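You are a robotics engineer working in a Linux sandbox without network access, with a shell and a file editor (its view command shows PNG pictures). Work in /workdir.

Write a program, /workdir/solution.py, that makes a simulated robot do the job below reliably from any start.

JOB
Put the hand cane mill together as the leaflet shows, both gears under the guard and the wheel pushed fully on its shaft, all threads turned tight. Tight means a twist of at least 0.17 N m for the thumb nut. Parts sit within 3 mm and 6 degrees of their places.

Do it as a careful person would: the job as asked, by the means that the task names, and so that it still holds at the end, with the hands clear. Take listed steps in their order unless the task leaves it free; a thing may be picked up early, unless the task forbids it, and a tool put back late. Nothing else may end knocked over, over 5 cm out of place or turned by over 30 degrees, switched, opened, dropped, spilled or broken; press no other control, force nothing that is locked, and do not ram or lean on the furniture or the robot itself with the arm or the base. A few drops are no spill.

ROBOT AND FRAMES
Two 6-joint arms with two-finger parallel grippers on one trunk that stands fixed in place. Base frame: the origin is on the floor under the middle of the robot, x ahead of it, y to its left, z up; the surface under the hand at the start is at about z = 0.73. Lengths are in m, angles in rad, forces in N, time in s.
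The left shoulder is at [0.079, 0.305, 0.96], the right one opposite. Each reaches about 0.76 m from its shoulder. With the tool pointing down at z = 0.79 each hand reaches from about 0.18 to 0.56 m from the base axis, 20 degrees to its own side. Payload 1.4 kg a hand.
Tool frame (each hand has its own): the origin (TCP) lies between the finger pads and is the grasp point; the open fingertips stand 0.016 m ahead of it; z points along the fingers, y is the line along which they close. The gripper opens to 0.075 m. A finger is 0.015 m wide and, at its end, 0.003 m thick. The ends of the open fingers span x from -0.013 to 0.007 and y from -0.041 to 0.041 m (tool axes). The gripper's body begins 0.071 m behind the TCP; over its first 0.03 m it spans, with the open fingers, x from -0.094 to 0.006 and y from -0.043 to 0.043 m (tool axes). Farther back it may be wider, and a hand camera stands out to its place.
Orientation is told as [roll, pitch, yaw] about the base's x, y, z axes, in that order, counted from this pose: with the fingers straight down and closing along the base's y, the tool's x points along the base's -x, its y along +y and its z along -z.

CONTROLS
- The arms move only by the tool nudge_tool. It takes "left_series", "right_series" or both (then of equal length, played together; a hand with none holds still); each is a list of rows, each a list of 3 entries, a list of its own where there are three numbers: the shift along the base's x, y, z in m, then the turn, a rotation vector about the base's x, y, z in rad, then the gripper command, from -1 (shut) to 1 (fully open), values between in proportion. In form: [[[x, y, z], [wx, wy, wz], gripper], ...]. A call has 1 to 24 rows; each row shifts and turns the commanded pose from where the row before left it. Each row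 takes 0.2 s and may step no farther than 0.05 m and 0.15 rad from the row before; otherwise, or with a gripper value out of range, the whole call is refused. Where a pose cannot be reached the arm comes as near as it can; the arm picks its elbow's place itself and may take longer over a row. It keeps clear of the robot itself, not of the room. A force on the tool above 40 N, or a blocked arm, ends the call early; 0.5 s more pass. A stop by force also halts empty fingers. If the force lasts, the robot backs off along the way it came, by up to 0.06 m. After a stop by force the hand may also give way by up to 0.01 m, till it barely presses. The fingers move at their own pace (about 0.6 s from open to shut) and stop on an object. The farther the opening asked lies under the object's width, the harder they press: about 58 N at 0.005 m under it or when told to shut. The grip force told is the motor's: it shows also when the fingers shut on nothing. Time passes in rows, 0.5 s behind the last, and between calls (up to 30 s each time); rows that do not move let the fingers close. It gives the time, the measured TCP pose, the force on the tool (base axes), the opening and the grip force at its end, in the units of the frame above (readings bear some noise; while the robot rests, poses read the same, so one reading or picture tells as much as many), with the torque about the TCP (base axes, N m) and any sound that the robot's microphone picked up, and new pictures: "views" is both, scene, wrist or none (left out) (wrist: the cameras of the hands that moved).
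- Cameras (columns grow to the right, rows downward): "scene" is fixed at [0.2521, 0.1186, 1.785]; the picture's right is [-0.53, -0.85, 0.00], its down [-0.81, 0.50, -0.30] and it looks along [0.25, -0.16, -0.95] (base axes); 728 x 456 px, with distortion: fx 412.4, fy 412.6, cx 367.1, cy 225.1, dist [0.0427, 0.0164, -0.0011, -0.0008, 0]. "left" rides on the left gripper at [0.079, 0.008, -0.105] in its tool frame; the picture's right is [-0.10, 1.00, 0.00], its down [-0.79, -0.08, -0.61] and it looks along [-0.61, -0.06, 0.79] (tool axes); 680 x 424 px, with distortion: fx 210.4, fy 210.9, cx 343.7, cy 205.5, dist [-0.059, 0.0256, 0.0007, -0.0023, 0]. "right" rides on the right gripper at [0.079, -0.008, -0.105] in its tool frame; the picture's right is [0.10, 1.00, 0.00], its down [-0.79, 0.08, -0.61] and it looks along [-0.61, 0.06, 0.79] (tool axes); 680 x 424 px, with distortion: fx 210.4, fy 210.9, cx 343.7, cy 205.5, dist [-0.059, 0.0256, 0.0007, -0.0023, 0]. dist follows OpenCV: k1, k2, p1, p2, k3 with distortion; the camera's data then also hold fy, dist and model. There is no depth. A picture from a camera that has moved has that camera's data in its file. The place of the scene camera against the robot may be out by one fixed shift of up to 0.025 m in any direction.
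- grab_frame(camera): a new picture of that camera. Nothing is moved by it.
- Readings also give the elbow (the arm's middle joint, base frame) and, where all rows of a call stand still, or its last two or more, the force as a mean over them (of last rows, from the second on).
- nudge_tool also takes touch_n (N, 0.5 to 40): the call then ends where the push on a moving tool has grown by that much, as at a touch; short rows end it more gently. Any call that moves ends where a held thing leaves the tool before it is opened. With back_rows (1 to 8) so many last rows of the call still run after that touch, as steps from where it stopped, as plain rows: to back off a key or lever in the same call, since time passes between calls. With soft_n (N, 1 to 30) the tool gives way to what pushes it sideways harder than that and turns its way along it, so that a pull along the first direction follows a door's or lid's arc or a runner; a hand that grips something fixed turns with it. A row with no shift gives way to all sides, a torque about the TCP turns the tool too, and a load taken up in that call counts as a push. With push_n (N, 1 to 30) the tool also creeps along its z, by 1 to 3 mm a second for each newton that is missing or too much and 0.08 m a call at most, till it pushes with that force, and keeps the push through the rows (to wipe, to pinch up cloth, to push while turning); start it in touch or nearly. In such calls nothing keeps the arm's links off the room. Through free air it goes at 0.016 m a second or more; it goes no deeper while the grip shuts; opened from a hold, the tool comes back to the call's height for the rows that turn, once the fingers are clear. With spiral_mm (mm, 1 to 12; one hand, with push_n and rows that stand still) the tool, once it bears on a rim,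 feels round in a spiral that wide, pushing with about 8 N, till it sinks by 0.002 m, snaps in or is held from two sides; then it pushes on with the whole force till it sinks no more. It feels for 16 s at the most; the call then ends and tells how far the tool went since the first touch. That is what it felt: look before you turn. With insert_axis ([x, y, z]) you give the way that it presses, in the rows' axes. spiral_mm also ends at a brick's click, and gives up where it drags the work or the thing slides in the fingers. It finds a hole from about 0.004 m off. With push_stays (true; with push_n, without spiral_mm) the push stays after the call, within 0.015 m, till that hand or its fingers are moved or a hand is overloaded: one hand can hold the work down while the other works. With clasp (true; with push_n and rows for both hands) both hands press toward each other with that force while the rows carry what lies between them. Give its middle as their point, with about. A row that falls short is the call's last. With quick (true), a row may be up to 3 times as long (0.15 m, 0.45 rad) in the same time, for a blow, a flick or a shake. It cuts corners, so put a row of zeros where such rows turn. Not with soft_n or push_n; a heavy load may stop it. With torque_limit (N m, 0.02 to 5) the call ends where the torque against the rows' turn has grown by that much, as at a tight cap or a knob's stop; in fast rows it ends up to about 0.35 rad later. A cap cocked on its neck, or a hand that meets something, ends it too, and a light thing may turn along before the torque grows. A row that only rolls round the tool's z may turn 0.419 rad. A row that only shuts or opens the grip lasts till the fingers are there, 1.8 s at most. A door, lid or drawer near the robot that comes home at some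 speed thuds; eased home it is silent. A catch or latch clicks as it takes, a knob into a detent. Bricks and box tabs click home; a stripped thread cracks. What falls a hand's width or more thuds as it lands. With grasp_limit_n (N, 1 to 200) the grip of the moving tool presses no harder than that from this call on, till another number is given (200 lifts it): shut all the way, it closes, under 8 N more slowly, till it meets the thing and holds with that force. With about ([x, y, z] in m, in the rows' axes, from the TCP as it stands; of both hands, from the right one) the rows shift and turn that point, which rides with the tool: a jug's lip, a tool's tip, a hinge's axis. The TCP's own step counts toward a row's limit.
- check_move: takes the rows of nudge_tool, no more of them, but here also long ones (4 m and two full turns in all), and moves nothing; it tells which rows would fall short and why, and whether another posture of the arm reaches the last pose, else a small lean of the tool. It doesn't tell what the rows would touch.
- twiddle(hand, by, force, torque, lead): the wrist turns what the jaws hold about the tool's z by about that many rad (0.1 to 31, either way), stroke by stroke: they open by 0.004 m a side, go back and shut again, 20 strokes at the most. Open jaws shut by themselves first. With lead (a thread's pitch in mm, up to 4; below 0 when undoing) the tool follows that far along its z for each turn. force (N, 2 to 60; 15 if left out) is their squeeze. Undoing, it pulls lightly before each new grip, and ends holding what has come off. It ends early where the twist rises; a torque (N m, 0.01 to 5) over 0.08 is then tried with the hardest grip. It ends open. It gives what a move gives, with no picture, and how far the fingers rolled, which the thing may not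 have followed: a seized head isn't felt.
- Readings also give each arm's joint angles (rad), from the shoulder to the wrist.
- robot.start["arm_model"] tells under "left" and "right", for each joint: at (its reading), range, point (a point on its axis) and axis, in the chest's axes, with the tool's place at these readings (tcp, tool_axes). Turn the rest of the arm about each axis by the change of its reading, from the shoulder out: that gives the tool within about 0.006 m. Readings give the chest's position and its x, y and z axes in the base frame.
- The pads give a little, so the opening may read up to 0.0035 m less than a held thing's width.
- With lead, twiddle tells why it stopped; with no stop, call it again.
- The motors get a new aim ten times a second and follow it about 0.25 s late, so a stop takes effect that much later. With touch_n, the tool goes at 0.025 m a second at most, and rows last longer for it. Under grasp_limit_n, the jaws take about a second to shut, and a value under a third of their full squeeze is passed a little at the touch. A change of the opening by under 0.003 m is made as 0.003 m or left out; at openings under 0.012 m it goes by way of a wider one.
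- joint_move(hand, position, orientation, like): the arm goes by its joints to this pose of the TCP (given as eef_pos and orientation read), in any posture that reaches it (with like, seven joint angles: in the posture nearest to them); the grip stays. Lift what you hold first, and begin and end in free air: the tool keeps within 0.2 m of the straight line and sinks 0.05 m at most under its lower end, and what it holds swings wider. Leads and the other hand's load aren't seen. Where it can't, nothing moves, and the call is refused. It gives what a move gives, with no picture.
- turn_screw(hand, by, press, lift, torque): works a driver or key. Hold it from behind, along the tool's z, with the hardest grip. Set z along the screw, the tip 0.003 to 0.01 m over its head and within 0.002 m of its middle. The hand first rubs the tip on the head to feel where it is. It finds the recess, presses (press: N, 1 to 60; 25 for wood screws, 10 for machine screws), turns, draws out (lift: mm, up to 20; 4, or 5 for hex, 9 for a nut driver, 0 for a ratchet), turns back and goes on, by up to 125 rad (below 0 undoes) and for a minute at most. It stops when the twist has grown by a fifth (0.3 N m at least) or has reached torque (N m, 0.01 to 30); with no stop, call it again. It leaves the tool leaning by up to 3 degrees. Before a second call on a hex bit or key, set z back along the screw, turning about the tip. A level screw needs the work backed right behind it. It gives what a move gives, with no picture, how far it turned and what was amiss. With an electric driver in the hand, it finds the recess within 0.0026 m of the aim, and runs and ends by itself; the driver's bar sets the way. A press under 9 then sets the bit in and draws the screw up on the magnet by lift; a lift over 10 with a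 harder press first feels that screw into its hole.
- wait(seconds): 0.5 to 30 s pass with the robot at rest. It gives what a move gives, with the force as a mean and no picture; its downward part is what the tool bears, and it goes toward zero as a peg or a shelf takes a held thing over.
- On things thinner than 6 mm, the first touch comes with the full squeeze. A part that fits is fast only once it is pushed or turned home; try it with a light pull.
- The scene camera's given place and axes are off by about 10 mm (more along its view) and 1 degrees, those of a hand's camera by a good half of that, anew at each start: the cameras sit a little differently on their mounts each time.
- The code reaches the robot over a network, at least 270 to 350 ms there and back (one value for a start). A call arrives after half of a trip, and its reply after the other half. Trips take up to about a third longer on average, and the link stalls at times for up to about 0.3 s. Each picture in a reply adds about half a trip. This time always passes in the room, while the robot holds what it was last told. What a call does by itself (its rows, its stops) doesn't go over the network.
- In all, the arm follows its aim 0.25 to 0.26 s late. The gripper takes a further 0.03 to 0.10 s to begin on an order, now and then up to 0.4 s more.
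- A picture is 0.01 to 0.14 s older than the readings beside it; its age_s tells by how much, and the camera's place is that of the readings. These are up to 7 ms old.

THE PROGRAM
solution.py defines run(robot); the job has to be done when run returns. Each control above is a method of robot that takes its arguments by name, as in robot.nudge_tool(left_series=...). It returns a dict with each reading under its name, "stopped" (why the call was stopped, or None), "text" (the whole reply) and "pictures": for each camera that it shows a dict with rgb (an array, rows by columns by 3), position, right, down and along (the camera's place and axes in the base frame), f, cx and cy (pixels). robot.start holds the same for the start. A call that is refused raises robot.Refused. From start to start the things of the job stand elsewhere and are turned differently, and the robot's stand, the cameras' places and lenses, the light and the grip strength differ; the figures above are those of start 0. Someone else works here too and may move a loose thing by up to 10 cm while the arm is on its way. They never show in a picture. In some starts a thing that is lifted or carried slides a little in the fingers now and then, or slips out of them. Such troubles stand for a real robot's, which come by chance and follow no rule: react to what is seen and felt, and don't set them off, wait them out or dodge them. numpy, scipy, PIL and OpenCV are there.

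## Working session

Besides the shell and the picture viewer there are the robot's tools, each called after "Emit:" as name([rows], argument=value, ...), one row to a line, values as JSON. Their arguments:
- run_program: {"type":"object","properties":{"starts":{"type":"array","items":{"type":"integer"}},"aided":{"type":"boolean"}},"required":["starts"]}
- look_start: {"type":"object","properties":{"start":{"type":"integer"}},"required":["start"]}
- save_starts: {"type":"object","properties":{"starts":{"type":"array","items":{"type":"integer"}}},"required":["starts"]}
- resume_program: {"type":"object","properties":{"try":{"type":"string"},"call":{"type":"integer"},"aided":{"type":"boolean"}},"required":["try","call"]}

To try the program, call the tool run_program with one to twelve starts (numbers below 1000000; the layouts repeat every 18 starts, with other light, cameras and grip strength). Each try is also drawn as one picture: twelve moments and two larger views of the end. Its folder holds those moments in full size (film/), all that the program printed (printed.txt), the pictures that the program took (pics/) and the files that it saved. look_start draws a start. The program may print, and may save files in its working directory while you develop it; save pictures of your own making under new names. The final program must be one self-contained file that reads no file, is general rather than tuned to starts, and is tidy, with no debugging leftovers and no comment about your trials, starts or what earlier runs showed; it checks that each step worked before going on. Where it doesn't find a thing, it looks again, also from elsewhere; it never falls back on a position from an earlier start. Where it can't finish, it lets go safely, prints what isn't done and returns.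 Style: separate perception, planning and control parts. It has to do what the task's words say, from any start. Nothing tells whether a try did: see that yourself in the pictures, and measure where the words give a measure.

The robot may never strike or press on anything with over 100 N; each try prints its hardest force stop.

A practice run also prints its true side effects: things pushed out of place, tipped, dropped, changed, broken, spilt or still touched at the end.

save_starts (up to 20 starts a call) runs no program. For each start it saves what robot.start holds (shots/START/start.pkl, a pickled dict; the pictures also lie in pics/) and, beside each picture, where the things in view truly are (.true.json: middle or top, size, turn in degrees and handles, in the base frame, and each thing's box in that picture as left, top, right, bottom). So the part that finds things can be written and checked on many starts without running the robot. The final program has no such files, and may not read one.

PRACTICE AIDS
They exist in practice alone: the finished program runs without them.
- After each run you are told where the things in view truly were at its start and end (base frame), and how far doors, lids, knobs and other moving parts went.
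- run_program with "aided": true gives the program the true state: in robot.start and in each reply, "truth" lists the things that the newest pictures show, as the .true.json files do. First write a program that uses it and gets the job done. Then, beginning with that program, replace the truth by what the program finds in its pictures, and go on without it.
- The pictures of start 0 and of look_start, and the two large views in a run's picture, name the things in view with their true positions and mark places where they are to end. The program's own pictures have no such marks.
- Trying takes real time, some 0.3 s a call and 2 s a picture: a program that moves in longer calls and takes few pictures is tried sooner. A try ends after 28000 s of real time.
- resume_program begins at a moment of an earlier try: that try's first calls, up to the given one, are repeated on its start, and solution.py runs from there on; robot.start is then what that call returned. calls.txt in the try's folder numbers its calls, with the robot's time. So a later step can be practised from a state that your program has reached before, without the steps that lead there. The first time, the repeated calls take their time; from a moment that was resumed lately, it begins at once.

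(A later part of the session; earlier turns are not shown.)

View /workdir/tmp/a.png

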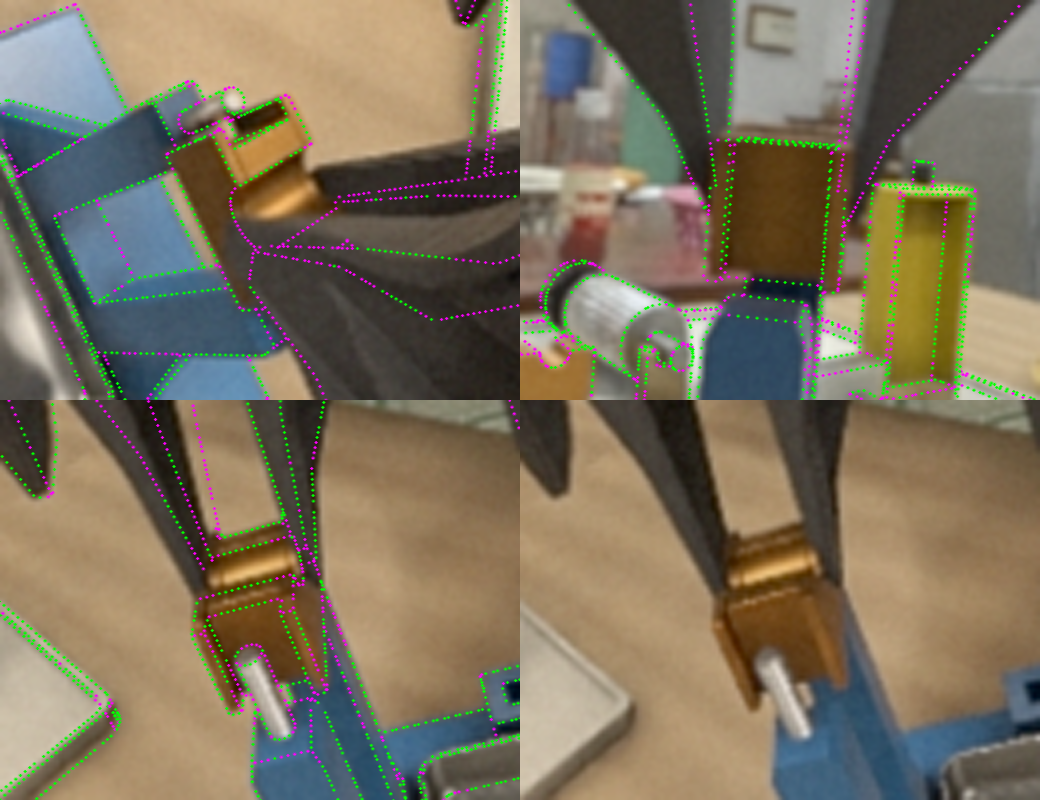

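```bash
cd /workdir; cat src/a_geom.py src/b_models.py
```

```text
"""Puts the hand cane mill together with two soft arms, guided by models fitted to the cameras' pictures."""
import itertools
from collections import Counter, namedtuple
from functools import cached_property

import cv2
import numpy as np
from scipy.ndimage import map_coordinates
from scipy.spatial import ConvexHull, cKDTree
from scipy.spatial.transform import Rotation

# ======================================================================================
# Geometry
# ======================================================================================
MM = 1e-3
DEG = np.pi / 180
X, Y, Z = np.eye(3)
SAME = np.eye(4)
TOOL_DOWN = np.diag([-1.0, 1.0, -1.0])
TABLE = 0.73
NEAR_EDGE = 0.18
FAR_ENOUGH = 0.024


def norm(v):
    return np.linalg.norm(v, axis=-1)


def unit(v):
    return v / (norm(v)[..., None] + 1e-12)


def ramp(value, low, high):
    return np.clip((value - low) / (high - low), 0, 1)


def wrap(angle, period=2 * np.pi):
    return (angle + period / 2) % period - period / 2


def skew(v):
    return np.array([[0, -v[2], v[1]], [v[2], 0, -v[0]], [-v[1], v[0], 0]])


def rot(vector):
    return cv2.Rodrigues(np.array(vector, float))[0]


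def turns(axis, angles):
    """Rotation matrices about one unit axis, for an angle or an array of them."""
    K, angles = skew(axis), np.asarray(angles, float)[..., None, None]
    return np.eye(3) + np.sin(angles) * K + (1 - np.cos(angles)) * (K @ K)


def rotvec(R):
    """Rotation vector of a matrix, exact also for very small turns."""
    s = 0.5 * np.array([R[2, 1] - R[1, 2], R[0, 2] - R[2, 0], R[1, 0] - R[0, 1]])
    sine, cosine = norm(s), 0.5 * (np.trace(R) - 1)
    if cosine < -0.9:
        return cv2.Rodrigues(np.ascontiguousarray(R))[0].ravel()
    return s * (np.arctan2(sine, cosine) / sine if sine > 1e-9 else 1.0)


def aligning(a, b):
    """The smallest rotation that takes direction a to direction b."""
    a, b = unit(np.asarray(a, float)), unit(np.asarray(b, float))
    axis = np.cross(a, b)
    if norm(axis) < 1e-6:
        axis = np.cross(a, X if abs(a[0]) < 0.9 else Y)
    return rot(unit(axis) * np.arccos(np.clip(a @ b, -1, 1)))


def orthonormal(R):
    u, _, vt = np.linalg.svd(R)
    return u @ vt


def pose(p=(0, 0, 0), R=np.eye(3)):
    p, R = np.asarray(p, float), np.asarray(R, float)
    T = np.zeros(np.broadcast_shapes(p.shape[:-1], R.shape[:-2]) + (4, 4))
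    T[..., :3, :3], T[..., :3, 3], T[..., 3, 3] = R, p, 1
    return T


def flat_pose(x, y, z, yaw=0.0):
    return pose((x, y, z), turns(Z, yaw))


def mm_pose(x, y, z, R=np.eye(3)):
    return pose(np.array([x, y, z]) * MM, R)


def inv(T):
    R = np.swapaxes(T[..., :3, :3], -1, -2)
    return pose(-(R @ T[..., :3, 3:])[..., 0], R)


def apply(T, points):
    """Points moved by a pose; by each of them if T is an array of poses."""
    shift = T[:3, 3] if T.ndim == 2 else T[..., None, :3, 3]
    return np.asarray(points) @ np.swapaxes(T[..., :3, :3], -1, -2) + shift


def shifted(T, shift):
    return pose(T[..., :3, 3] + shift, T[..., :3, :3])


def stepped(T, step):
    """The pose shifted by step[:3] and turned by step[3:], both in its own axes."""
    return T @ pose(step[:3], rot(step[3:]))


def step_between(A, B):
    D = inv(A) @ B
    return np.r_[D[:3, 3], rotvec(D[:3, :3])]


def blend(A, B, share):
    return stepped(A, share * step_between(A, B))


def carried(T):
    """Maps a step of a parent to the step of a child that sits at T in it."""
    R = T[:3, :3].T
    return np.block([[R, -R @ skew(T[:3, 3])], [np.zeros((3, 3)), R]])


def heading(T):
    return np.arctan2(T[1, 0], T[0, 0])


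def scatter(shift, turn, R=np.eye(3)):
    """Covariance of a step, from deviations in mm and degrees along axes that R takes the step's axes to."""
    sigma = np.r_[np.ones(3) * shift * MM, np.ones(3) * turn * DEG]
    B = np.kron(np.eye(2), R)
    return B.T @ np.diag(sigma ** 2) @ B


def square_root(covariance):
    values, vectors = np.linalg.eigh(covariance)
    return vectors * np.sqrt(np.maximum(values, 0))


def thinned(points, spacing):
    return points[np.sort(np.unique(np.round(points / spacing).astype(int), axis=0, return_index=True)[1])]


# Convex solids are given by their corners, in millimetres.
def box(x0, x1, y0, y1, z0, z1):
    return np.array(list(itertools.product((x0, x1), (y0, y1), (z0, z1))), float)


def block(x0, x1, y0, y1, z0, z1, bevel, drop):
    """A box whose top edges are chamfered."""
    top = box(x0 + bevel, x1 - bevel, y0 + bevel, y1 - bevel, z1, z1)[::2]
    return np.vstack([box(x0, x1, y0, y1, z0, z1 - drop), top])


def lathe(profile, axis=2, at=(0, 0, 0), sides=24, phase=0.0, arc=None):
    """A convex body of revolution from (radius, height) pairs."""
    angles = phase + np.arange(sides) * 2 * np.pi / sides if arc is None else np.linspace(*arc, sides // 2 + 1)
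    rings = [np.c_[r * np.cos(angles), r * np.sin(angles), np.full(len(angles), h)] for r, h in profile]
    return np.roll(np.vstack(rings), axis - 2, axis=1) + at


def basin(x, y, radius, wall, floor, height, fillet=0.0):
    """The floor and the wall pieces of a dish with round corners, and with a round heel if a fillet is given."""
    heel = [(radius - fillet * (1 - np.sin(a)), fillet * (1 - np.cos(a))) for a in np.linspace(0, np.pi / 2, 5)]
    section = (heel if fillet else [(radius - wall, 0), (radius, 0)]) + [(radius, height), (radius - wall, height)]
    ring = [np.array([[i * (x - radius) + r * np.cos(a), j * (y - radius) + r * np.sin(a), z] for r, z in section])
            for k, (i, j) in enumerate(((1, 1), (-1, 1), (-1, -1), (1, -1)))
            for a in np.linspace(k, k + 1, 5) * np.pi / 2]
    inner = np.array([piece[0] for piece in ring])
    return [np.vstack([inner, inner + Z * floor])] + [np.vstack([ring[i - 1], ring[i]]) for i in range(len(ring))]


def turned(points, angle, axis=Z):
    return points @ turns(axis, angle).T


def painted(paint, solids):
    return [(solid, paint) for solid in solids]


class Shape:
    """A union of painted convex solids less some cut-outs."""

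    def __init__(self, solids, cuts=(), step=1.5):
        self.corners = [np.asarray(v, float) * MM for v, _ in solids]
        self.paints = np.array([paint for _, paint in solids])
        self.hulls = [ConvexHull(v) for v in self.corners + [np.asarray(v, float) * MM for v in cuts]]
        self.faces = [np.unique(h.equations.round(7), axis=0) for h in self.hulls]
        planes = np.tile([0.0, 0.0, 0.0, -1.0], (len(self.faces), max(map(len, self.faces)), 1))
        for padded, face in zip(planes, self.faces):
            padded[:len(face)] = face
        self.planes, self.cut_planes = planes[:len(solids)], planes[len(solids):]
        self.centres = np.array([(v.min(0) + v.max(0)) / 2 for v in self.corners])
        self.radii = np.array([norm(v - c).max() for v, c in zip(self.corners, self.centres)])
        self.vertices = np.vstack(self.corners)
        self.low, self.high = self.vertices.min(0), self.vertices.max(0)
        self.middle = (self.low + self.high) / 2
        self.radius = norm(self.vertices - self.middle).max()
        self.step = step * MM
        self.skins = {}

    @cached_property
    def edges(self):
        """Points along the creases and along the seams of round faces, which can become silhouettes."""
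        rows = []
        for index, hull in enumerate(self.hulls):
            for f, (triangle, neighbours) in enumerate(zip(hull.simplices, hull.neighbors)):
                for k, g in enumerate(neighbours):
                    na, nb = hull.equations[f, :3], hull.equations[g, :3]
                    if g > f and na @ nb < 0.9995:
                        a, b = hull.points[triangle[k - 1]], hull.points[triangle[k - 2]]
                        count = int(round(norm(a - b) / self.step + 0.3))
                        rows += [(*(a + (b - a) * (i + 0.5) / count), *(b - a), *na, *nb, index) for i in range(count)]
        rows = np.array(rows)
        points, along, na, nb, solid = rows[:, :3], unit(rows[:, 3:6]), rows[:, 6:9], rows[:, 9:12], rows[:, 12]
        smooth, whole = (na * nb).sum(1) > 0.9, solid < len(self.corners)
        filled = np.mean([self.contains(points + 0.15 * MM * (na * np.cos(a) + np.cross(along, na) * np.sin(a)))
                          for a in (np.arange(24) + 0.5) * np.pi / 12], axis=0)
        crease = (abs(filled - 0.5) > 0.05) & (filled > 0.02) & (filled < 0.98)
        keep = np.where(smooth, (filled < 0.52) & (filled > 0.3) & whole, crease)
        paints = self.paints[np.where(whole, solid, 0).astype(int)]
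        return Edges(points[keep], along[keep], np.stack([na, nb], axis=1)[keep], smooth[keep], paints[keep])

    @cached_property
    def marks(self):
        """Points well inside the solids, with their paints."""
        rows = [np.c_[c + 0.65 * (v - c), np.full(len(v), paint)]
                for v, c, paint in zip(self.corners, (v.mean(0) for v in self.corners), self.paints)]
        return thinned(np.vstack(rows), self.radius / 5)

    def skin(self, spacing):
        """Points all over the solids' surfaces, about spacing millimetres apart."""
        if spacing not in self.skins:
            points = [self.vertices]
            for hull in self.hulls[:len(self.corners)]:
                for corners in hull.points[hull.simplices]:
                    count = int(1.5 * norm(corners - np.roll(corners, 1, 0)).max() / (spacing * MM)) + 1
                    i, j = np.triu_indices(count + 1)
                    points.append(np.c_[i, j - i, count - j] / count @ corners)
            self.skins[spacing] = thinned(np.vstack(points), spacing * MM)
        return self.skins[spacing]

    def contains(self, points):
        inside = np.zeros(len(points), bool)
        for planes, centre, radius in zip(self.planes, self.centres, self.radii):
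            near = np.flatnonzero(((points - centre) ** 2).sum(1) <= radius ** 2)
            inside[near] |= (points[near] @ planes[:, :3].T + planes[:, 3]).max(1) < 0
        for planes in self.cut_planes:
            inside &= (points @ planes[:, :3].T + planes[:, 3]).max(1) > 0
        return inside

    @cached_property
    def field(self):
        """Origin, cell size and values of a grid of distances from the solids."""
        cell = max(1.5 * MM, self.radius / 70)
        origin = self.low - FAR_ENOUGH
        values = np.full(np.ceil((self.high + FAR_ENOUGH - origin) / cell).astype(int) + 1, FAR_ENOUGH, np.float32)
        for corners, faces in zip(self.corners, self.faces):
            low, high = corners.min(0), corners.max(0)
            part = tuple(slice(int((a - FAR_ENOUGH - o) / cell), int((b + FAR_ENOUGH - o) / cell) + 1)
                         for a, b, o in zip(low, high, origin))
            x, y, z = axes = [(o + i * cell).astype(np.float32) for o, i in zip(origin, np.ogrid[part])]
            outside = np.sqrt(sum((v - np.clip(v, a, b)) ** 2 for v, a, b in zip(axes, low, high)))
            depth = np.where(outside > 0, outside, -1).astype(np.float32)
            for a, b, c, d in faces.astype(np.float32):
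                np.maximum(depth, a * x + b * y + (c * z + d), out=depth)
            np.minimum(values[part], depth, out=values[part])
        return origin, cell, values

    def distance(self, points):
        """Each point's distance from the solids, negative inside and FAR_ENOUGH at most."""
        origin, cell, values = self.field
        return map_coordinates(values, ((points - origin) / cell).T, order=1, cval=FAR_ENOUGH)

    def cast(self, origin, rays, shrink=0.0):
        """Distance along each unit ray to the first solid (inf for none), and that solid's paint."""
        reach, paint = np.full(len(rays), np.inf), np.zeros(len(rays), int)
        to = self.middle - origin
        near = np.flatnonzero(to @ to - np.maximum(rays @ to, 0) ** 2 < self.radius ** 2)
        if len(near):
            to = self.centres - origin
            i, j = np.nonzero((to ** 2).sum(1) - np.maximum(rays[near] @ to.T, 0) ** 2 < self.radii ** 2)
            i = near[i]
            height = (self.planes[..., :3] @ origin + self.planes[..., 3] + shrink)[j]
            rate = (self.planes[j, :, :3] @ rays[i, :, None])[..., 0] + 1e-12
            t = -height / rate
            enter = np.where(rate < 0, t, 0).max(1)
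            hit = np.flatnonzero((enter > 0) & (enter < np.where(rate > 0, t, np.inf).min(1)))
            hit = hit[np.argsort(-enter[hit])]
            reach[i[hit]], paint[i[hit]] = enter[hit], self.paints[j[hit]]
        return reach, paint


Edges = namedtuple('Edges', 'points along normals smooth paints')


# ======================================================================================
# Models of the kit, of the robot and of the job (millimetres)
# ======================================================================================
BLUE, BRASS, RED, YELLOW, BLACK, STEEL, WOOD, WHITE = range(1, 9)
TRAY_FLOOR = 6 * MM
FRAME_BASE = 15.9 * MM
HALF_TURNS = {name: turns(axis, np.pi) for name, axis in zip('xyz', (X, Y, Z))}


def frame_shape():
    """The rollers lie along x, the wheel goes at +x, the guard at -x and the chute at -y."""
    base = np.vstack([box(-100 + i, 100 - i, -85 + i, 85 - i, 4.7 + j, 15.9 - j)
                      for i, j in ((0, 2), (0.15, 1.23), (0.59, 0.59), (1.23, 0.15), (2, 0))])
    side = [block(45.2, 61.1, 15.5, 33.1, 15.9, 137.2, 1.4, 4.4), block(45.2, 61.1, -33.1, -15.5, 15.9, 137.2, 1.4, 4.4),
            box(45.2, 61.1, -15.5, 15.5, 15.9, 42.1), box(-30.1, 30.1, 51.7, 55.8, 15.9, 21.9)]
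    side += [np.array([[x, k * y, z] for x in (49.1, 57.2) for y, z in ((33.1, 15.9), (60, 15.9), (33.1, 85.2))])
             for k in (1, -1)]
    rest = [box(-12.1, 12.1, -83.2, -59, 15.9, 34), block(-83.7, -64, -27.4, 27.4, 15.9, 29.4, 1.9, 6),
            box(-94.4, -90.9, -31, 31, 15.9, 26)]
    studs = [lathe([(3, 137.2), (3, 159)], at=(k * 53.1, k * 24, 0), sides=16) for k in (1, -1)]
    return Shape(painted(BLUE, [base] + side + [turned(v, np.pi) for v in side] + rest) + painted(STEEL, studs),
                 [box(-5.3, 5.3, -76.4, -65.8, 15.9, 34)])


def bearing_shape(height, grooves):
    h = height / 2
    solids = [box(-8.44, 8.44, -14.85, 14.85, -h, h), box(8.44, 11.28, -19.87, 19.87, -h, h),
              box(-11.28, -8.44, -19.87, 19.87, -h, h)]
    groove = lathe([(7.57, -11.28), (7.57, 11.28)], axis=0, at=(0, 0, h), arc=(np.pi, 2 * np.pi))
    return Shape(painted(BRASS, solids), [groove, turned(groove, np.pi, X)][:grooves])


def roller_shape(long):
    steel = [lathe([(22.7, -40), (22.7, 40)], axis=0, sides=32), lathe([(6.95, -68.5), (6.95, -40)], axis=0),
             lathe([(6.95, 40), (6.95, 68)], axis=0)]
    if long:
        steel.append(lathe([(7, 68), (7, 92), (5, 95)], axis=0, sides=6))
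    return Shape(painted(STEEL, steel) + [(lathe([(24.5, -77.7), (24.5, -68.5)], axis=0, sides=32), BLACK)])


def plate_shape():
    return Shape(painted(BLUE, [box(-63.1, 63.1, -33, 33, 0, 7.8), box(-23.3, 23.3, -5.45, 5.45, 7.8, 22.2)]),
                 [lathe([(3.7, 0), (3.7, 7.8)], at=(k * 53.1, k * 24, 0), sides=16) for k in (1, -1)])


def nut_shape():
    return Shape(painted(RED, [lathe([(7.9, 0), (7.9, 11)]), lathe([(12.35, 11), (12.35, 26.3)])]),
                 [lathe([(3.1, 0), (3.1, 26.3)], sides=16)])


def guard_shape():
    walls = [box(-11, -8, -31, 31, 0, 129), box(-8, 11, -31, -28, 0, 129), box(-8, 11, 28, 31, 0, 129),
             box(-8, 11, -28, 28, 126, 129)]
    return Shape(painted(YELLOW, walls) + [(lathe([(5.8, 129), (5.8, 143.6)], at=(-2.4, 0, 0)), BLACK)])


def chute_shape():
    return Shape(painted(STEEL, [box(-5, 5, -5, 5, 0, 60.5), box(-17.6, 17.6, -22, 40, 60.5, 62.7),
                                 box(-17.6, -15.6, -22, 40, 62.7, 78), box(15.6, 17.6, -22, 40, 62.7, 78)]))


def wheel_shape():
    a = np.arange(16) * np.pi / 8
    section = np.c_[56.2 + 5.85 * np.cos(a), 0 * a, 5.85 + 5.85 * np.sin(a)]
    rim = [turned(np.vstack([section, turned(section, 10 * DEG)]), i * 10 * DEG) for i in range(36)]
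    spokes = [turned(lathe([(4, 10.5), (4, 56.2)], axis=0, at=(0, 0, 5.85), sides=16), i * 60 * DEG) for i in range(6)]
    handle = lathe([(7.7, 10.3), (9, 51.7), (6, 58.1)], at=(52.1, 0, 0))
    return Shape(painted(RED, rim + spokes + [lathe([(12.5, 0), (12.5, 24)])]) + [(handle, WOOD)],
                 [lathe([(7.1, 0), (7.1, 24)], sides=6)])


def tray_shape(roller_x, stands):
    wood, cuts = [], []
    for x in (roller_x - 53.1, roller_x + 53.1):
        wood += [box(x - 4.8, x + 4.8, -49, -21, 6, 29), box(x - 4.8, x + 4.8, -49, -43, 29, 37.7),
                 box(x - 4.8, x + 4.8, -27, -21, 29, 37.7)]
    if stands:
        wood += [box(85.5, 110.5, -52.7, -27.7, 6, 21.7), box(66.8, 82.5, 68.6, 123.4, 6, 17.8),
                 box(54, 56.7, 64.2, 127.8, 6, 15.8)]
        cuts = [box(92.5, 103.5, -45.7, -34.7, 6, 21.7)]
    return Shape(painted(WHITE, basin(150, 165.1, 11.2, 4, 6, 13.1)) + painted(WOOD, wood), cuts, step=2.5)


Grip = namedtuple('Grip', 'centre axis width cost')


def grips(xs, ys, zs, axis, width, cost=0.0):
    """Places where the fingers can close along axis, on a grid of centres."""
    return [Grip(np.array(c, float) * MM, axis, width * MM, cost) for c in itertools.product(xs, ys, zs)]


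def round_grips(centres, spin, width, cost=0.0):
    """Places where the fingers can close on a round body from any side."""
    across = X if spin[0] == 0 else Y
    return [Grip(np.array(c, float) * MM, turns(spin, a) @ across, width * MM, cost)
            for c in centres for a in np.arange(0, 180, 15) * DEG]


class Kind:
    """What is known of one kind of thing: its shape, mass, grips, symmetries and the sides it can lie on."""

    def __init__(self, name, shape, mass=0.0, grips=(), twins=(), spin=None, beds=(), odd_beds=()):
        self.name, self.shape, self.mass, self.grips, self.spin = name, shape, mass, grips, spin
        self.twins = pose(R=np.array([np.eye(3)] + [HALF_TURNS[axis] for axis in twins]))
        if spin is not None:
            self.twins = pose(R=turns(spin, np.arange(24) * 15 * DEG))
        self.beds = [self._lying_on(down) for down in beds]
        self.every_bed = self.beds + [self._lying_on(down) for down in odd_beds]
        self.paint = shape.paints[0]

    def _lying_on(self, down):
        """The pose on the plane z = 0, with the middle over the origin, on the face that looks most nearly down."""
        faces = ConvexHull(self.shape.vertices).equations
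        face = faces[np.argmax(faces[:, :3] @ np.asarray(down, float))]
        R = aligning(face[:3], -Z)
        return pose(np.r_[-(R @ self.shape.middle)[:2], -face[3]], R)


def bearing_kind(name, height, grooves, twins, beds):
    levels = np.linspace(5 - height / 2, height / 2 - 5, 3 if height < 30 else 5)
    places = (grips([0], [0], levels, X, 22.6) + grips([0], [-9, 9], levels, X, 22.6, 0.3)
              + grips([0], [0], levels, Y, 39.7, 1.5) + grips([0], [-11, 11], [0], Z, height, 1.0))
    return Kind(name, bearing_shape(height, grooves), height * 0.005, places, twins, beds=beds)


def roller_kind(name, long):
    places = round_grips([(0, 0, 0), (-7, 0, 0)], X, 45) + round_grips([(7, 0, 0), (-14, 0, 0)], X, 45, 0.5)
    return Kind(name, roller_shape(long), 0.5, places, spin=X, odd_beds=[(0.02, 0, -1)])


FRAME = Kind('frame', frame_shape(), 2.2, odd_beds=[-Z], grips=(
    grips([-53.1, 53.1], [-24.3, 24.3], [112], X, 16) + grips([-53.1, 53.1], [-24.3, 24.3], [112], Y, 17.6)))
HALF = bearing_kind('half bearing', 23.6, 1, 'z', [-Z, Z, X, Y])
DOUBLE = bearing_kind('double bearing', 45.7, 2, 'xyz', [-Z, X, Y])
SHORT = roller_kind('short roller', False)
LONG = roller_kind('long roller', True)
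PAN = Kind('juice pan', Shape(painted(STEEL, basin(42.2, 49.5, 8, 1.3, 2.5, 19.4, 3.3))), 0.1, twins='z', beds=[-Z, Z],
           grips=grips([-41.3, 41.3], [-32, -16, 0, 16, 32], [12, 15], X, 2) + grips([0], [-48.6, 48.6], [12, 15], Y, 2))
PLATE = Kind('top plate', plate_shape(), 0.6, twins='z', beds=[-Z], odd_beds=[(0, 0.46, 0.89)], grips=(
    grips([-8, 0, 8], [0], [18.5, 20, 21.5], Y, 10.9) + grips([-20, 0, 20], [0], [6], Y, 66, 1.0)))
NUT = Kind('thumb nut', nut_shape(), 0.01, spin=Z, beds=[-Z, Z], odd_beds=[(1, 0, -0.4)], grips=(
    round_grips([(0, 0, 18)], Z, 24.7) + grips([0], [0], [13], Z, 26.3, 1.0)))
GUARD = Kind('gear guard', guard_shape(), 0.1, beds=[-Z, -X, X, Y, -Y], grips=(
    round_grips([(-2.4, 0, 137.5), (-2.4, 0, 140)], Z, 11.6) + grips([0], [0], [70, 100, 120], Y, 62, 0.3)
    + grips([0], [-26, 26], [70, 100, 122], X, 22, 0.6)))
CHUTE = Kind('feed chute', chute_shape(), 0.05, beds=[(0, 1, -0.58), (0, -1, -0.28), (1, 0, -0.21), (-1, 0, -0.21)],
             odd_beds=[Z, X, -X], grips=(
    grips([0], [-14, 0, 12, 26], [69, 75], X, 35.2) + grips([-16.6, 16.6], [-14, 0], [74], X, 2, 0.7)
    + grips([0], [0], [32, 44], X, 10, 0.7) + grips([0], [0], [32, 44], Y, 10, 0.7)
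    + grips([-14, 14], [-12, 9, 30], [69.2], Z, 17.5, 0.7) + grips([-12, 12], [9], [66], Y, 62, 1.2)))
WHEEL = Kind('hand wheel', wheel_shape(), 0.25, beds=[-Z], odd_beds=[(-0.4, 0, 0.9)], grips=(
    round_grips([(0, 0, 18), (0, 0, 20.5)], Z, 25) + round_grips([(52.1, 0, 45)], Z, 17.6, 2.5)))
LEFT_TRAY = Kind('left tray', tray_shape(-40.2, True), odd_beds=[-Z])
RIGHT_TRAY = Kind('right tray', tray_shape(-15, False), odd_beds=[-Z])

# The trays' compartments: where the parts are looked for first.
KIT = {LEFT_TRAY: [(HALF, mm_pose(100, -113.5, 17.9)), (DOUBLE, mm_pose(35, -113.5, 28.9)),
                   (HALF, mm_pose(-30, -113.5, 17.9, HALF_TURNS['x'])), (NUT, mm_pose(-95, -113.5, 6)),
                   (SHORT, mm_pose(-40.2, -35, 36.3)), (PAN, mm_pose(-65, 80, 6)), (GUARD, mm_pose(71, 96, 6)),
                   (CHUTE, mm_pose(98, -40.2, 6))],
       RIGHT_TRAY: [(HALF, mm_pose(-100, -113.5, 17.9)), (DOUBLE, mm_pose(-35, -113.5, 28.9)),
                    (HALF, mm_pose(30, -113.5, 17.9, HALF_TURNS['x'])), (NUT, mm_pose(94.5, -113.5, 6)),
                    (LONG, mm_pose(-15, -35, 36.3, turns(X, 22 * DEG))),
                    (PLATE, mm_pose(84, 80, 6, turns(Z, 90 * DEG))), (WHEEL, mm_pose(-58, 85, 6, turns(Z, 150 * DEG)))]}

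# The hand, in the tool's frame. A finger is given by its sections: z, front x, back x, inner y, outer y.
FINGER_SECTIONS = [(8.6, 9.2, -1.9, -1.2, 1.3), (-16.1, 8.6, -24.8, -0.6, 6.0), (-39.1, 8.9, -43.5, 0, 16.0),
                   (-52.4, 8.6, -66.4, 0, 21.3), (-58.1, 9.1, -88.5, 0, 22.5), (-64.8, 9.1, -88.5, 0, 22.5)]
PAD, PAD_GIVE = np.array([0, 0, 6]) * MM, 0.9 * MM
FINGERTIP = np.array([2, 0, 15]) * MM
EYE = np.array([79, 0, -105]) * MM
FULL_OPENING = 0.075


def finger_shape(side, sections):
    rings = [box(back, front, side * inner, side * outer, z, z)[::2] for z, front, back, inner, outer in sections]
    return Shape(painted(BLACK, [np.vstack(pair) for pair in zip(rings, rings[1:])]))


FINGERS = [finger_shape(side, FINGER_SECTIONS) for side in (1, -1)]
FINGER_BLADES = [finger_shape(side, FINGER_SECTIONS[:4]) for side in (1, -1)]
HULL_SECTIONS = [(15, 7, -3, 0, 3), (8.6, 9.2, -10.4, 0, 3.3), (-16.1, 8.6, -39.1, 0, 6.0), (-39.1, 8.9, -65.8, 0, 16.0),
                 (-52.4, 8.6, -93, 0, 21.3), (-58.1, 9.1, -98, 0, 22.5), (-64.8, 9.1, -98, 0, 22.5)]
FINGER_HULLS = [finger_shape(side, HULL_SECTIONS) for side in (1, -1)]
PALM = Shape(painted(BLACK, [box(-95, 6, -43, 43, -90, -71), box(-90, 9, -30, 30, -71, -59),
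                             box(-92, -72, -20, 20, -112, -90), lathe([(29, -90), (29, -195)], at=(-44, 0, 0), sides=16)]))
CAMERA_STALK = Shape(painted(BLACK, [box(-16, 80, -12, 12, -138, -120), box(66, 106, -26, 26, -138, -96)]))
ARM_LINKS = [Shape(painted(WHITE, [lathe([(50, -45), (50, 310)], sides=8)])),
             Shape(painted(WHITE, [lathe([(62, -45), (62, 60), (42, 250)], sides=8)])),
             Shape(painted(BLACK, [lathe([(37, -42), (37, 42)], axis=1, sides=8), box(-90, -20, -33, 33, 0, 108)]))]
TRUNK = Shape(painted(BLACK, [box(0, 178, -560, 560, 790, 912)]
                      + [lathe([(85, 912), (85, 990)], at=(60, y, 0), sides=8) for y in (-305, 305)]))
MAST = Shape(painted(BLACK, [box(-60, 70, -60, 60, 912, 1400)]))


def hand_solids(tool, opening, fingers=FINGERS):
    return [(shape, tool @ pose(Y * side * opening / 2)) for shape, side in zip(fingers, (1, -1))] + [(PALM, tool)]


# The leaflet: each part's seat in the frame. A part comes in by way of lead, meets the seat's mouth depth before it is
# home, and is let go at one of the offsets in release (the first is best), as the fingers do not fit everywhere.
# The hand may lean by lean degrees at most, and a grasp wider than span lets the part rock too much to be aimed well.
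# A nut stands proud of its seat until it is screwed down.
Seat = namedtuple('Seat', 'kind pose lead depth release lean span proud', defaults=[[(0, 0, 0)], 180, 75, 0])
UP_SIDE_DOWN = HALF_TURNS['x']
ON_SHAFT = mm_pose(68, 0, 0, np.c_[Y, Z, X]) @ pose(R=turns(Z, np.arange(6) * 60 * DEG))
STUD_TIPS, STUD_RADIUS = np.array([(53.1, 24, 156.5), (-53.1, -24, 156.5)]) * MM, 3 * MM
KNOB, THREAD_PITCH, NUT_TORQUE, STROKE = 21 * MM * Z, 1 * MM, 0.32, np.linspace(1.75, -1.25, 7)
SLIDES = [(0, 0, 0), (0, 0, 6), (0, 0, 12), (0, 0, 18)]
LEAFLET = [Seat(PAN, mm_pose(0, 0, 15.9), [(0, 105, 24), (0, 92, 12), (0, 45, 11)], 0, [(0, 22, 8), (0, 34, 8)]),
           Seat(HALF, mm_pose(53.1, 0, 53.9), [(0, 0, 122)], 95.1, SLIDES, lean=52),
           Seat(HALF, mm_pose(-53.1, 0, 53.9), [(0, 0, 122)], 95.1, SLIDES, lean=52),
           Seat(SHORT, mm_pose(0, 0, 65.5), [(0, 0, 105)], 22, [(0, 0, z) for z in (0, 4, 8, 12, 15)]),
           Seat(DOUBLE, mm_pose(53.1, 0, 88.8), [(0, 0, 98)], 71.2, SLIDES[:2], lean=52),
           Seat(DOUBLE, mm_pose(-53.1, 0, 88.8), [(0, 0, 98)], 71.2, SLIDES[:2], lean=52),
           Seat(LONG, mm_pose(0, 0, 111.5), [(0, 0, 60)], 22),
           Seat(HALF, mm_pose(53.1, 0, 123.7, UP_SIDE_DOWN), [(0, 0, 52)], 25.3, [(0, 0, 12), (0, 0, 15)]),
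           Seat(HALF, mm_pose(-53.1, 0, 123.7, UP_SIDE_DOWN), [(0, 0, 52)], 25.3, [(0, 0, 12), (0, 0, 15)]),
           Seat(PLATE, mm_pose(0, 0, 137.2), [(0, 0, 38)], 21.8),
           Seat(NUT, mm_pose(53.1, 24, 145), [(0, 0, 30)], 14, lean=2, proud=6),
           Seat(NUT, mm_pose(-53.1, -24, 145), [(0, 0, 30)], 14, lean=2, proud=6),
           Seat(CHUTE, mm_pose(0, -71.1, 15.9), [(0, -22, 32), (0, 0, 24)], 18.1, [(0, 0, 0), (0, 0, 7)], span=12),
           Seat(GUARD, mm_pose(-77.8, 0, 15.9), [(-34, 0, 22), (0, 0, 19)], 13.5),
           Seat(WHEEL, mm_pose(68, 0, 111.5, turns(Y, 90 * DEG)), [(42, 0, 0)], 27)]
```

```bash
cd /workdir; cat src/c_vision.py src/d_chain.py; sed -n 1,74p src/e_estimate.py; cat dev/build.py
```

```text
# ======================================================================================
# Perception: pictures, and the fitting of models to their edges
# ======================================================================================
RANDOM = np.random.default_rng(0)


class Picture:
    """A picture with its lens, its colour gradients and each paint's likelihood for every pixel."""

    def __init__(self, data, balance=(1, 1, 1)):
        self.focal = np.array([data['f'], data['fy']], np.float32)
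        self.centre = np.array([data['cx'], data['cy']], np.float32)
        self.dist = [float(k) for k in data['dist']]
        self.rgb = np.asarray(data['rgb'])
        self.height, self.width = self.rgb.shape[:2]
        self.field = 1.02 * np.hypot(self.width, self.height) / 2 / self.focal[0]
        image = cv2.GaussianBlur(self.rgb.astype(np.float32) / 255, (0, 0), 0.6)
        self.slope_x = cv2.Scharr(image, -1, 1, 0, scale=1 / 32)
        self.slope_y = cv2.Scharr(image, -1, 0, 1, scale=1 / 32)
        self.level = cv2.blur(image.max(2), (5, 5)) + 0.15
        self.paints = self._paint_likelihoods(image * np.float32(balance))

    @staticmethod
    def _paint_likelihoods(image):
        hue, saturation, value = cv2.split(cv2.cvtColor(image, cv2.COLOR_RGB2HSV))

        def tone(middle, full, none, grey, strong):
            return ramp(abs((hue - middle + 180) % 360 - 180), none, full) * ramp(saturation, grey, strong)

        lit = ramp(value, 0.04, 0.10)
        return {BLUE: tone(212, 15, 30, 0.12, 0.28) * lit,
                BRASS: tone(32, 9, 15, 0.48, 0.62) * lit,
                RED: tone(356, 12, 22, 0.35, 0.5) * lit,
                YELLOW: tone(52, 7, 13, 0.4, 0.58) * lit,
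                BLACK: ramp(value, 0.42, 0.25) * ramp(saturation * value, 0.12, 0.06)}

    @cached_property
    def grain(self):
        """Each pixel's edge as a vector at twice its normal's angle, of length 1 for a clear edge."""
        gx, gy = self.slope_x, self.slope_y
        field = np.dstack([(gx * gx - gy * gy).sum(2), 2 * (gx * gy).sum(2)]) / self.level[..., None] ** 2
        return cv2.GaussianBlur(field / (norm(field)[..., None] + 0.045 ** 2), (0, 0), 0.8)

    def project(self, points):
        """Pixels of points in the camera's frame."""
        depth = np.maximum(points[..., 2], 1e-3)
        x, y = points[..., 0] / depth, points[..., 1] / depth
        k1, k2, p1, p2, k3 = self.dist
        r2 = np.minimum(x * x + y * y, 9)
        gain = 1 + r2 * (k1 + r2 * (k2 + r2 * k3)) + 2 * (p1 * y + p2 * x)
        return np.stack([x * gain + p2 * r2, y * gain + p1 * r2], axis=-1) * self.focal + self.centre

    def rays(self, pixels):
        """Unit rays in the camera's frame."""
        K = np.array([[self.focal[0], 0, self.centre[0]], [0, self.focal[1], self.centre[1]], [0, 0, 1]])
        xy = cv2.undistortPoints(np.asarray(pixels, float).reshape(-1, 1, 2), K, np.array(self.dist))[:, 0]
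        return unit(np.c_[xy, np.ones(len(xy))])

    def shows(self, points, border=3):
        pixels = self.project(points)
        return ((points[..., 2] > 0.02) & (np.hypot(points[..., 0], points[..., 1]) < self.field * points[..., 2])
                & (pixels > border).all(-1) & (pixels < [self.width - 1 - border, self.height - 1 - border]).all(-1))

    @staticmethod
    def sample(image, pixels):
        """The image at pixels of the shape (rows, columns, 2)."""
        return cv2.remap(image, np.ascontiguousarray(pixels, np.float32), None, cv2.INTER_LINEAR)


def first_hits(solids, rays, shrink=0.0):
    """Distance and paint of what each camera ray meets; solids lists (shape, pose in the camera's frame)."""
    reach, paint = np.full(len(rays), np.inf), np.zeros(len(rays), int)
    for shape, T in solids:
        r, p = shape.cast(-T[:3, :3].T @ T[:3, 3], rays @ T[:3, :3], shrink)
        paint, reach = np.where(r < reach, p, paint), np.minimum(r, reach)
    return reach, paint


class Outline:
    """The visible edge points of a model that sits at local in a root, with the picture's edges near each."""

    def __init__(self, picture, shape, root, local, solids, spacing=3.0, most=400):
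        self.picture, edges, T = picture, shape.edges, root @ local
        middle = apply(T, shape.middle)
        self.solids = [(s, P) for s, P in solids if self._overlap(middle, shape.radius, apply(P, s.middle), s.radius)]
        points = apply(T, edges.points)
        facing = np.einsum('nkd,nd->nk', edges.normals, points @ T[:3, :3])
        index = np.flatnonzero(picture.shows(points) & (~edges.smooth | (facing[:, 0] * facing[:, 1] < 0)))
        points = points[index]
        tangent = picture.project(points + edges.along[index] @ T[:3, :3].T * 1e-4) - picture.project(points)
        length = norm(tangent) * shape.step / 1e-4
        spacing = max(spacing, length.sum() / (2 * most))
        keep = np.diff(np.floor(np.cumsum(np.minimum(length, spacing)) / spacing + 1e-6), prepend=0) > 0
        keep[keep] = first_hits(self.solids, unit(points[keep]), 0.25 * MM)[0] > norm(points[keep]) - 0.3 * MM
        points, index = points[keep], index[keep]
        self.count, self.own = len(index), edges.paints[index]
        self.normal = unit(tangent[keep]) @ np.array([[0, 1.0], [-1.0, 0]])
        moved = picture.project(points[:, None] + np.vstack([np.zeros(3), root[:3, :3].T * 1e-5]))
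        self.pixels = moved[:, 0]
        slope = ((moved[:, 1:] - moved[:, :1]) * self.normal[:, None]).sum(2) / 1e-5
        self.gradient = np.c_[slope, np.cross(apply(local, edges.points[index]), slope)]
        self.noise = np.hypot(0.45, 0.15 * MM * norm(slope))
        self.share = self._shares(spacing) * np.minimum((0.53 / self.noise) ** 2, 1)

    def _shares(self, spacing):
        """Edges of the model that fall on each other in the picture share one edge's weight."""
        apart, normal = self.pixels[:, None] - self.pixels, self.normal[:, None]
        across = abs((apart * normal).sum(2))
        along = abs(apart[..., 0] * normal[..., 1] - apart[..., 1] * normal[..., 0])
        overlap = ramp(across, 2.2, 0.8) * ramp(along, 0.8 * spacing, 0.2 * spacing) * (abs(self.normal @ self.normal.T) > 0.9)
        return 1 / np.maximum(overlap.sum(1), 1)

    @staticmethod
    def _overlap(a, ra, b, rb):
        cones = np.arcsin(np.minimum([ra / norm(a), rb / norm(b)], 1))
        return cones.max() > 1.5 or np.arccos(np.clip(unit(a) @ unit(b), -1, 1)) < cones.sum() + 0.02

    def search(self, window, rim_only=False):
        """Looks along each point's normal for edges that have the right paints on their two sides."""
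        picture, normal, self.window = self.picture, self.normal, window
        offsets = np.arange(-window - 3, window + 4, dtype=float)
        line = self.pixels[:, None] + offsets[:, None] * normal[:, None]
        gx, gy = picture.sample(picture.slope_x, line), picture.sample(picture.slope_y, line)
        nx, ny = normal[:, None, :1], normal[:, None, 1:]
        across, lengthwise = norm(gx * nx + gy * ny), norm(gx * ny - gy * nx)
        strength = np.maximum(across - 1.2 * lengthwise, 0) / (picture.sample(picture.level, line) + 1e-6)
        before, here, after = across[:, 2:-4], across[:, 3:-3], across[:, 4:-2]
        strength = strength[:, 3:-3] ** 2
        weight = strength / (strength + 0.035 ** 2) * ((here > before) & (here >= after))
        beside = picture.rays(np.vstack([self.pixels - 1.5 * normal, self.pixels + 1.5 * normal]))
        sides = first_hits(self.solids, beside)[1].reshape(2, -1) == self.own
        self.rim = sides[0] != sides[1]
        for paint in set(self.own) & set(picture.paints):
            rows = self.own == paint
            likely = picture.sample(picture.paints[paint], line[rows])
            for side, seen in zip(sides, (likely[:, 1:-5], likely[:, 5:-1])):
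                weight[rows] *= np.where(side[rows, None], 0.15 + 0.85 * seen, 1 - 0.8 * seen)
        if rim_only:
            weight *= self.rim[:, None]
        place = offsets[3:-3] + np.clip(0.5 * (after - before) / (2 * here - before - after + 1e-9), -0.5, 0.5)
        best = np.argsort(-weight, axis=1)[:, :min(8, 2 + window // 2)]
        self.found, self.weight = np.take_along_axis(place, best, 1), np.take_along_axis(weight, best, 1)


class Matches:
    """The outlines of one rigid group in some pictures, taken together."""

    def __init__(self, outlines, spread, rim_only):
        self.outlines = outlines
        self.gradient, self.noise, self.share = self._all('gradient'), self._all('noise'), self._all('share')
        self.blur = np.sqrt((self.gradient @ spread * self.gradient).sum(1).mean())
        self.window = int(np.clip(3 * self.blur + 2, 4, 48))
        for outline in outlines:
            outline.search(self.window, rim_only)
        self.found, self.weight, self.rim = self._all('found'), self._all('weight'), self._all('rim')

    def _all(self, name):
        return np.concatenate([getattr(outline, name) for outline in self.outlines])

    def match(self, step, sigma):
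        """For each point, how far the picture's edge lies beyond it after the step, and the confidence in that."""
        gap = self.found - (self.gradient @ step)[:, None]
        share = self.weight * np.exp(-0.5 * (gap / sigma) ** 2)
        total = share.sum(1)
        return (share * gap).sum(1) / (total + 1e-9), total / (total + 0.15)

    def best_step(self, covariance, tries=480):
        """The step, drawn from a Gaussian, that lays the outlines best on the pictures' edges."""
        root = square_root(covariance)
        some = slice(None, None, len(self.found) // 350 + 1)
        gradient, span = (self.gradient[some] @ root).astype(np.float32), 4 * self.window
        grid = np.arange(span + 1, dtype=np.float32) / 2 - self.window
        gaps = (self.found[some, :, None].astype(np.float32) - grid) ** 2
        rows = np.arange(len(gradient)) * (span + 1)
        mean, spread = np.zeros(6), np.eye(6) * 1.3
        for _ in range(9):
            sigma = np.float32(max(0.9, 0.35 * np.sqrt(((gradient @ spread) ** 2).sum(1).mean())))
            table = np.log1p((self.weight[some, :, None] * np.exp(gaps / (-2 * sigma ** 2))).max(1) / 0.2)
            table[:, [0, -1]] = 0
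            steps = mean + RANDOM.standard_normal((tries, 6)) @ spread.T
            steps[0] = mean
            at = np.clip(2 * steps.astype(np.float32) @ gradient.T + span / 2 + 0.5, 0, span).astype(int)
            score = table.ravel()[at + rows] @ self.share[some] - 1.0 * (steps ** 2).sum(1)
            elite = steps[np.argsort(-score)[:tries // 20]]
            mean = elite.mean(0)
            spread = np.linalg.cholesky(0.85 * np.cov(elite.T) + 0.1 * spread @ spread.T)
            if sigma <= 0.91:
                break
        return root @ mean


View = namedtuple('View', 'picture camera solids')
Fit = namedtuple('Fit', 'pose information pull score count')
NO_FIT = Fit(None, None, None, 0.0, 0)


def in_camera(view, skip=()):
    """The view's solids in its camera's frame, without those that belong to the owners in skip."""
    return [(shape, inv(view.camera) @ T) for owner, shape, T in view.solids if owner not in skip]


def fit(views, members, T, covariance, skip=(), rim_only=False):
    """Fits a rigid group of (shape, local pose), thought to be at T give or take the covariance, to the views.

    The result holds the best pose, the normal equations of the pictures' evidence on a step from there, and the share
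    of the group's edge points that the pictures bear out.
    """
    others, now, spread = [in_camera(view, skip) for view in views], T, covariance
    for rounds_left in (3, 2, 1, 0):
        outlines = []
        for view, solids in zip(views, others):
            root = inv(view.camera) @ now
            solids = solids + [(shape, root @ local) for shape, local in members]
            outlines += [Outline(view.picture, shape, root, local, solids) for shape, local in members]
        outlines = [outline for outline in outlines if outline.count > 3]
        if sum(outline.count for outline in outlines) < 12:
            return NO_FIT
        matches = Matches(outlines, spread, rim_only)
        if matches.blur < 1.0 or not rounds_left:
            break
        now = stepped(now, matches.best_step(spread))
        spread = spread * max(0.2, 0.7 / matches.blur) ** 2
    start, step, G = step_between(T, now), np.zeros(6), matches.gradient
    for sigma in (1.6, 1.3, 1.1, 1.0, 0.9, 0.8, 0.8):
        gap, confidence = matches.match(step, sigma)
        confidence = confidence * matches.share
        weight = confidence / matches.noise ** 2 * min(1.0, 40 * len(views) / (confidence.sum() + 1e-9))
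        information = G.T @ (G * weight[:, None])
        pull = G.T @ (weight * gap) + information @ (start + step)
        step = covariance @ np.linalg.solve(np.eye(6) + information @ covariance, pull) - start
    counts = matches.share * np.where(matches.rim, 1.0, 0.0 if rim_only else 0.6)
    score = counts @ matches.match(step, 0.8)[1] / (counts.sum() + 1e-9)
    return Fit(stepped(now, step), information, pull - information @ (start + step), score, int(matches.share.sum()))


# ======================================================================================
# Kinematics
# ======================================================================================
class Chain:
    """One arm: a turning base, three pitch joints, and a wrist that swings sideways and rolls."""
    JOINTS = [0, 1, 3, 4, 5, 6]
    LEAST_REACH = 0.08

    def __init__(self, model, chest):
        self.mirrored = model['axis'][0][2] > 0
        at, points = self.posture(model['at']), np.array(model['point'])[self.JOINTS]
        self.limits = np.sort([self.posture(limits) for limits in np.transpose(model['range'])], axis=0)
        self.base = self.mount = chest @ pose(np.r_[points[0, :2], points[1, 2]])
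        self.shoulder = norm(points[1, :2] - points[0, :2])
        self.upper, self.fore = norm(points[2] - points[1]), norm(points[3] - points[2])
        outward = turns(Z, -at[0]) @ X
        forearm = points[3] - points[2]
        self.kink = at[1] + at[2] - np.arctan2(forearm @ outward, forearm[2])
        pitch = at[1:4].sum()
        down = outward * np.sin(pitch) + Z * np.cos(pitch)
        self.drop = (points[4] - points[3]) @ down
        self.tcp = np.array(model['tool_axes']) @ (model['tcp'] - points[3] - self.drop * down)
        self.limits[0, 2] = self.kink + 10 * DEG
        self.gauge = self.solve(pose(self.mount[:3, 3] + (0.41, 0, -0.12), TOOL_DOWN))
        self.adjust(np.zeros(6))

    def adjust(self, offsets):
        """Allows for joints that are off their readings. The readings give the tool's place rightly in the gauge posture."""
        self.low, self.high = self.limits + offsets
        self.shift = (self.tool(self.gauge) - self.tool(self.gauge + offsets))[:3, 3]
        self.base = shifted(self.mount, self.shift)

    def posture(self, readings):
        """The joint angles, counted alike for both arms."""
        q = np.array(readings)[self.JOINTS]
        return q * [-1, 1, 1, 1, -1, -1] + [0, 0, 0, 0, np.pi, 0] if self.mirrored else q

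    def links(self, q):
        """Poses of the upper arm, the forearm, the wrist and the tool; q may be an array of postures."""
        q = np.moveaxis(q, -1, 0)
        T = self.base @ pose(R=turns(Z, -q[0])) @ pose(X * self.shoulder, turns(Y, q[1]))
        fore = T @ pose(Z * self.upper, turns(Y, q[2] - self.kink))
        wrist = fore @ pose(Z * self.fore, turns(Y, q[3] + self.kink))
        tool = wrist @ pose(Z * self.drop, turns(X, np.pi / 2 - q[4]) @ turns(Z, -q[5])) @ pose(self.tcp)
        return T, fore, wrist, tool

    def tool(self, q):
        return self.links(q)[3]

    def solve(self, T):
        """The joint angles for tool poses; NaN where the arm is too short."""
        T = inv(self.base) @ T
        wrist = T[..., :3, 3] - T[..., :3, :3] @ self.tcp
        azimuth = np.arctan2(wrist[..., 1], wrist[..., 0])
        R = turns(Z, -azimuth) @ T[..., :3, :3]
        pitch = np.arctan2(R[..., 0, 2], R[..., 2, 2]) % (2 * np.pi)
        out = norm(wrist[..., :2]) - self.shoulder - self.drop * np.sin(pitch)
        up = wrist[..., 2] - self.drop * np.cos(pitch)
        cosine = (out ** 2 + up ** 2 - self.upper ** 2 - self.fore ** 2) / (2 * self.upper * self.fore)
        bend = np.arccos(np.where(abs(cosine) <= 1, cosine, np.nan))
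        lift = np.arctan2(out, up) - np.arctan2(self.fore * np.sin(bend), self.upper + self.fore * np.cos(bend))
        return np.stack([-azimuth, lift, bend + self.kink, pitch - lift - bend - self.kink,
                         np.pi / 2 + np.arcsin(np.clip(R[..., 1, 2], -1, 1)),
                         np.arctan2(-R[..., 1, 0], R[..., 1, 1])], axis=-1)

    def room(self, q):
        """How far each joint is from its nearer limit."""
        return np.nan_to_num(np.minimum(q - self.low, self.high - q), nan=-1)

    def reach(self, q):
        """How far out from the base's axis the wrist is."""
        pitches = np.cumsum(q[..., 1:4], axis=-1) - (0, self.kink, 0)
        return self.shoulder + np.sin(pitches) @ (self.upper, self.fore, self.drop)

    def strain(self, q):
        """A cost that grows toward the joints' limits, the stretched elbow and the singular postures."""
        room = self.room(q) - np.array([0, 0, 10, 0, 8, 0]) * DEG
        usable = (room.min(-1) > 4 * DEG) & (self.reach(q) > self.LEAST_REACH)
        return np.where(usable, (ramp(room, 26 * DEG, 4 * DEG) ** 2).sum(-1), np.inf)

    def jacobian(self, q):
        """The tool's step, in its own axes, for a turn of each joint."""
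        T = self.tool(q + np.vstack([np.zeros(6), 1e-5 * np.eye(6)]))
        return np.array([step_between(T[0], t) for t in T[1:]]).T / 1e-5

    def gravity(self, q, load):
        """The torque of the arm's own weight, and of a load at the tool, about each joint."""
        upper, fore, wrist, tool = self.links(q + np.vstack([np.zeros(6), 1e-5 * np.eye(6)]))
        masses = [(1.5, upper, Z * self.upper / 2), (1.0, fore, Z * self.fore / 2), (0.45, wrist, (-0.04, 0, 0.074)),
                  (0.4, tool, -self.tcp), (0.6, tool, (-0.035, 0, -0.09)), (load, tool, (0, 0, 0))]
        energy = sum(9.81 * mass * (T[:, 2, :3] @ np.asarray(at, float) + T[:, 2, 3]) for mass, T, at in masses)
        return (energy[0] - energy[1:]) / 1e-5


# ======================================================================================
# Perception: one joint estimate of the arms' errors, the cameras' places and the things' poses
# ======================================================================================
class Estimate:
    """An extended Kalman filter whose state is the errors of a tree of nodes."""

    def __init__(self):
        self.nodes, self.covariance = [], np.zeros((0, 0))

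    def add(self, node, covariance):
        size = len(self.covariance)
        self.covariance = np.pad(self.covariance, (0, len(covariance)))
        self.covariance[size:, size:] = covariance
        self.nodes.append(node)
        return slice(size, size + len(covariance))

    def relation(self, a, b):
        """The pose of node b in node a (None is the base), and the gradient of its step by the state."""
        if a is None:
            return b.pose, b.gradient()
        T = inv(a.pose) @ b.pose
        return T, b.gradient() - carried(T) @ a.gradient()

    def doubt(self, a, b):
        H = self.relation(a, b)[1]
        return H @ self.covariance @ H.T

    def correct(self, a, b, information, pull, floor):
        """Takes in normal equations on the step of b in a, trusting them no further than the covariance floor."""
        H = self.relation(a, b)[1]
        cross = self.covariance @ H.T
        gain = cross @ np.linalg.inv(np.eye(6) + information @ (H @ cross + floor))
        change = gain @ pull
        self.covariance -= gain @ information @ cross.T
        self.covariance = (self.covariance + self.covariance.T) / 2
        for node in self.nodes:
            node.absorb(change[node.rows])

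    def fade(self, rows, keep, covariance):
        """Keeps a share of what is known of some rows, and adds fresh doubt."""
        self.covariance[rows] *= np.reshape(keep, (-1, 1))
        self.covariance[:, rows] *= keep
        self.covariance[rows, rows] += covariance


class Node:
    """Something that is fixed at an uncertain pose in its parent."""

    def __init__(self, estimate, parent, local, covariance):
        self.estimate, self.parent, self.local = estimate, parent, local
        self.rows = estimate.add(self, covariance)

    @property
    def pose(self):
        return self.local if self.parent is None else self.parent.pose @ self.local

    def gradient(self):
        size = len(self.estimate.covariance)
        J = np.zeros((6, size)) if self.parent is None else carried(self.local) @ self.parent.gradient()
        J[:, self.rows] += np.eye(6)
        return J

    def absorb(self, step):
        self.local = stepped(self.local, step)

    def loosen(self, covariance):
        self.estimate.fade(self.rows, 1.0, covariance)

    def reset(self, parent, local, covariance):
        self.parent, self.local = parent, local
        self.estimate.fade(self.rows, 0.0, covariance)

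import sys,glob
s=''.join(open(f).read() for f in sorted(glob.glob('/workdir/src/*.py')))
for f in sys.argv[1:]: s+='\n\n'+open(f).read()
s=s.replace('import itertools\n','import os;os.environ["OMP_NUM_THREADS"]="1";os.environ["OPENBLAS_NUM_THREADS"]="1"\nimport itertools\n',1) if len(sys.argv)>1 else s
compile(s,'solution.py','exec');open('/workdir/solution.py','w').write(s);print(s.count('\n'),'lines')
```

```bash
cd /workdir; cat > solution.py <<'E'
import sys, os
pre = 'numpy' in sys.modules
def run(robot):
    print(pre, {k: v for k, v in os.environ.items() if 'THREAD' in k})
    import cv2
    print(cv2.getNumThreads())
E
awk 'length>125{print FILENAME":"FNR": "length}' src/*.py; awk 'length>120' src/*.py | wc -l
```

```text
src/c_vision.py:112: 127
src/f_world.py:207: 129
src/f_world.py:354: 127
src/g_planner.py:203: 131
src/g_planner.py:489: 128
src/g_planner.py:527: 126
src/g_planner.py:532: 126
src/g_planner.py:613: 128
src/g_planner.py:627: 126
src/h_arm.py:76: 126
src/i_skills.py:41: 127
src/i_skills.py:292: 129
src/i_skills.py:382: 129
src/j_job.py:24: 130
44
```

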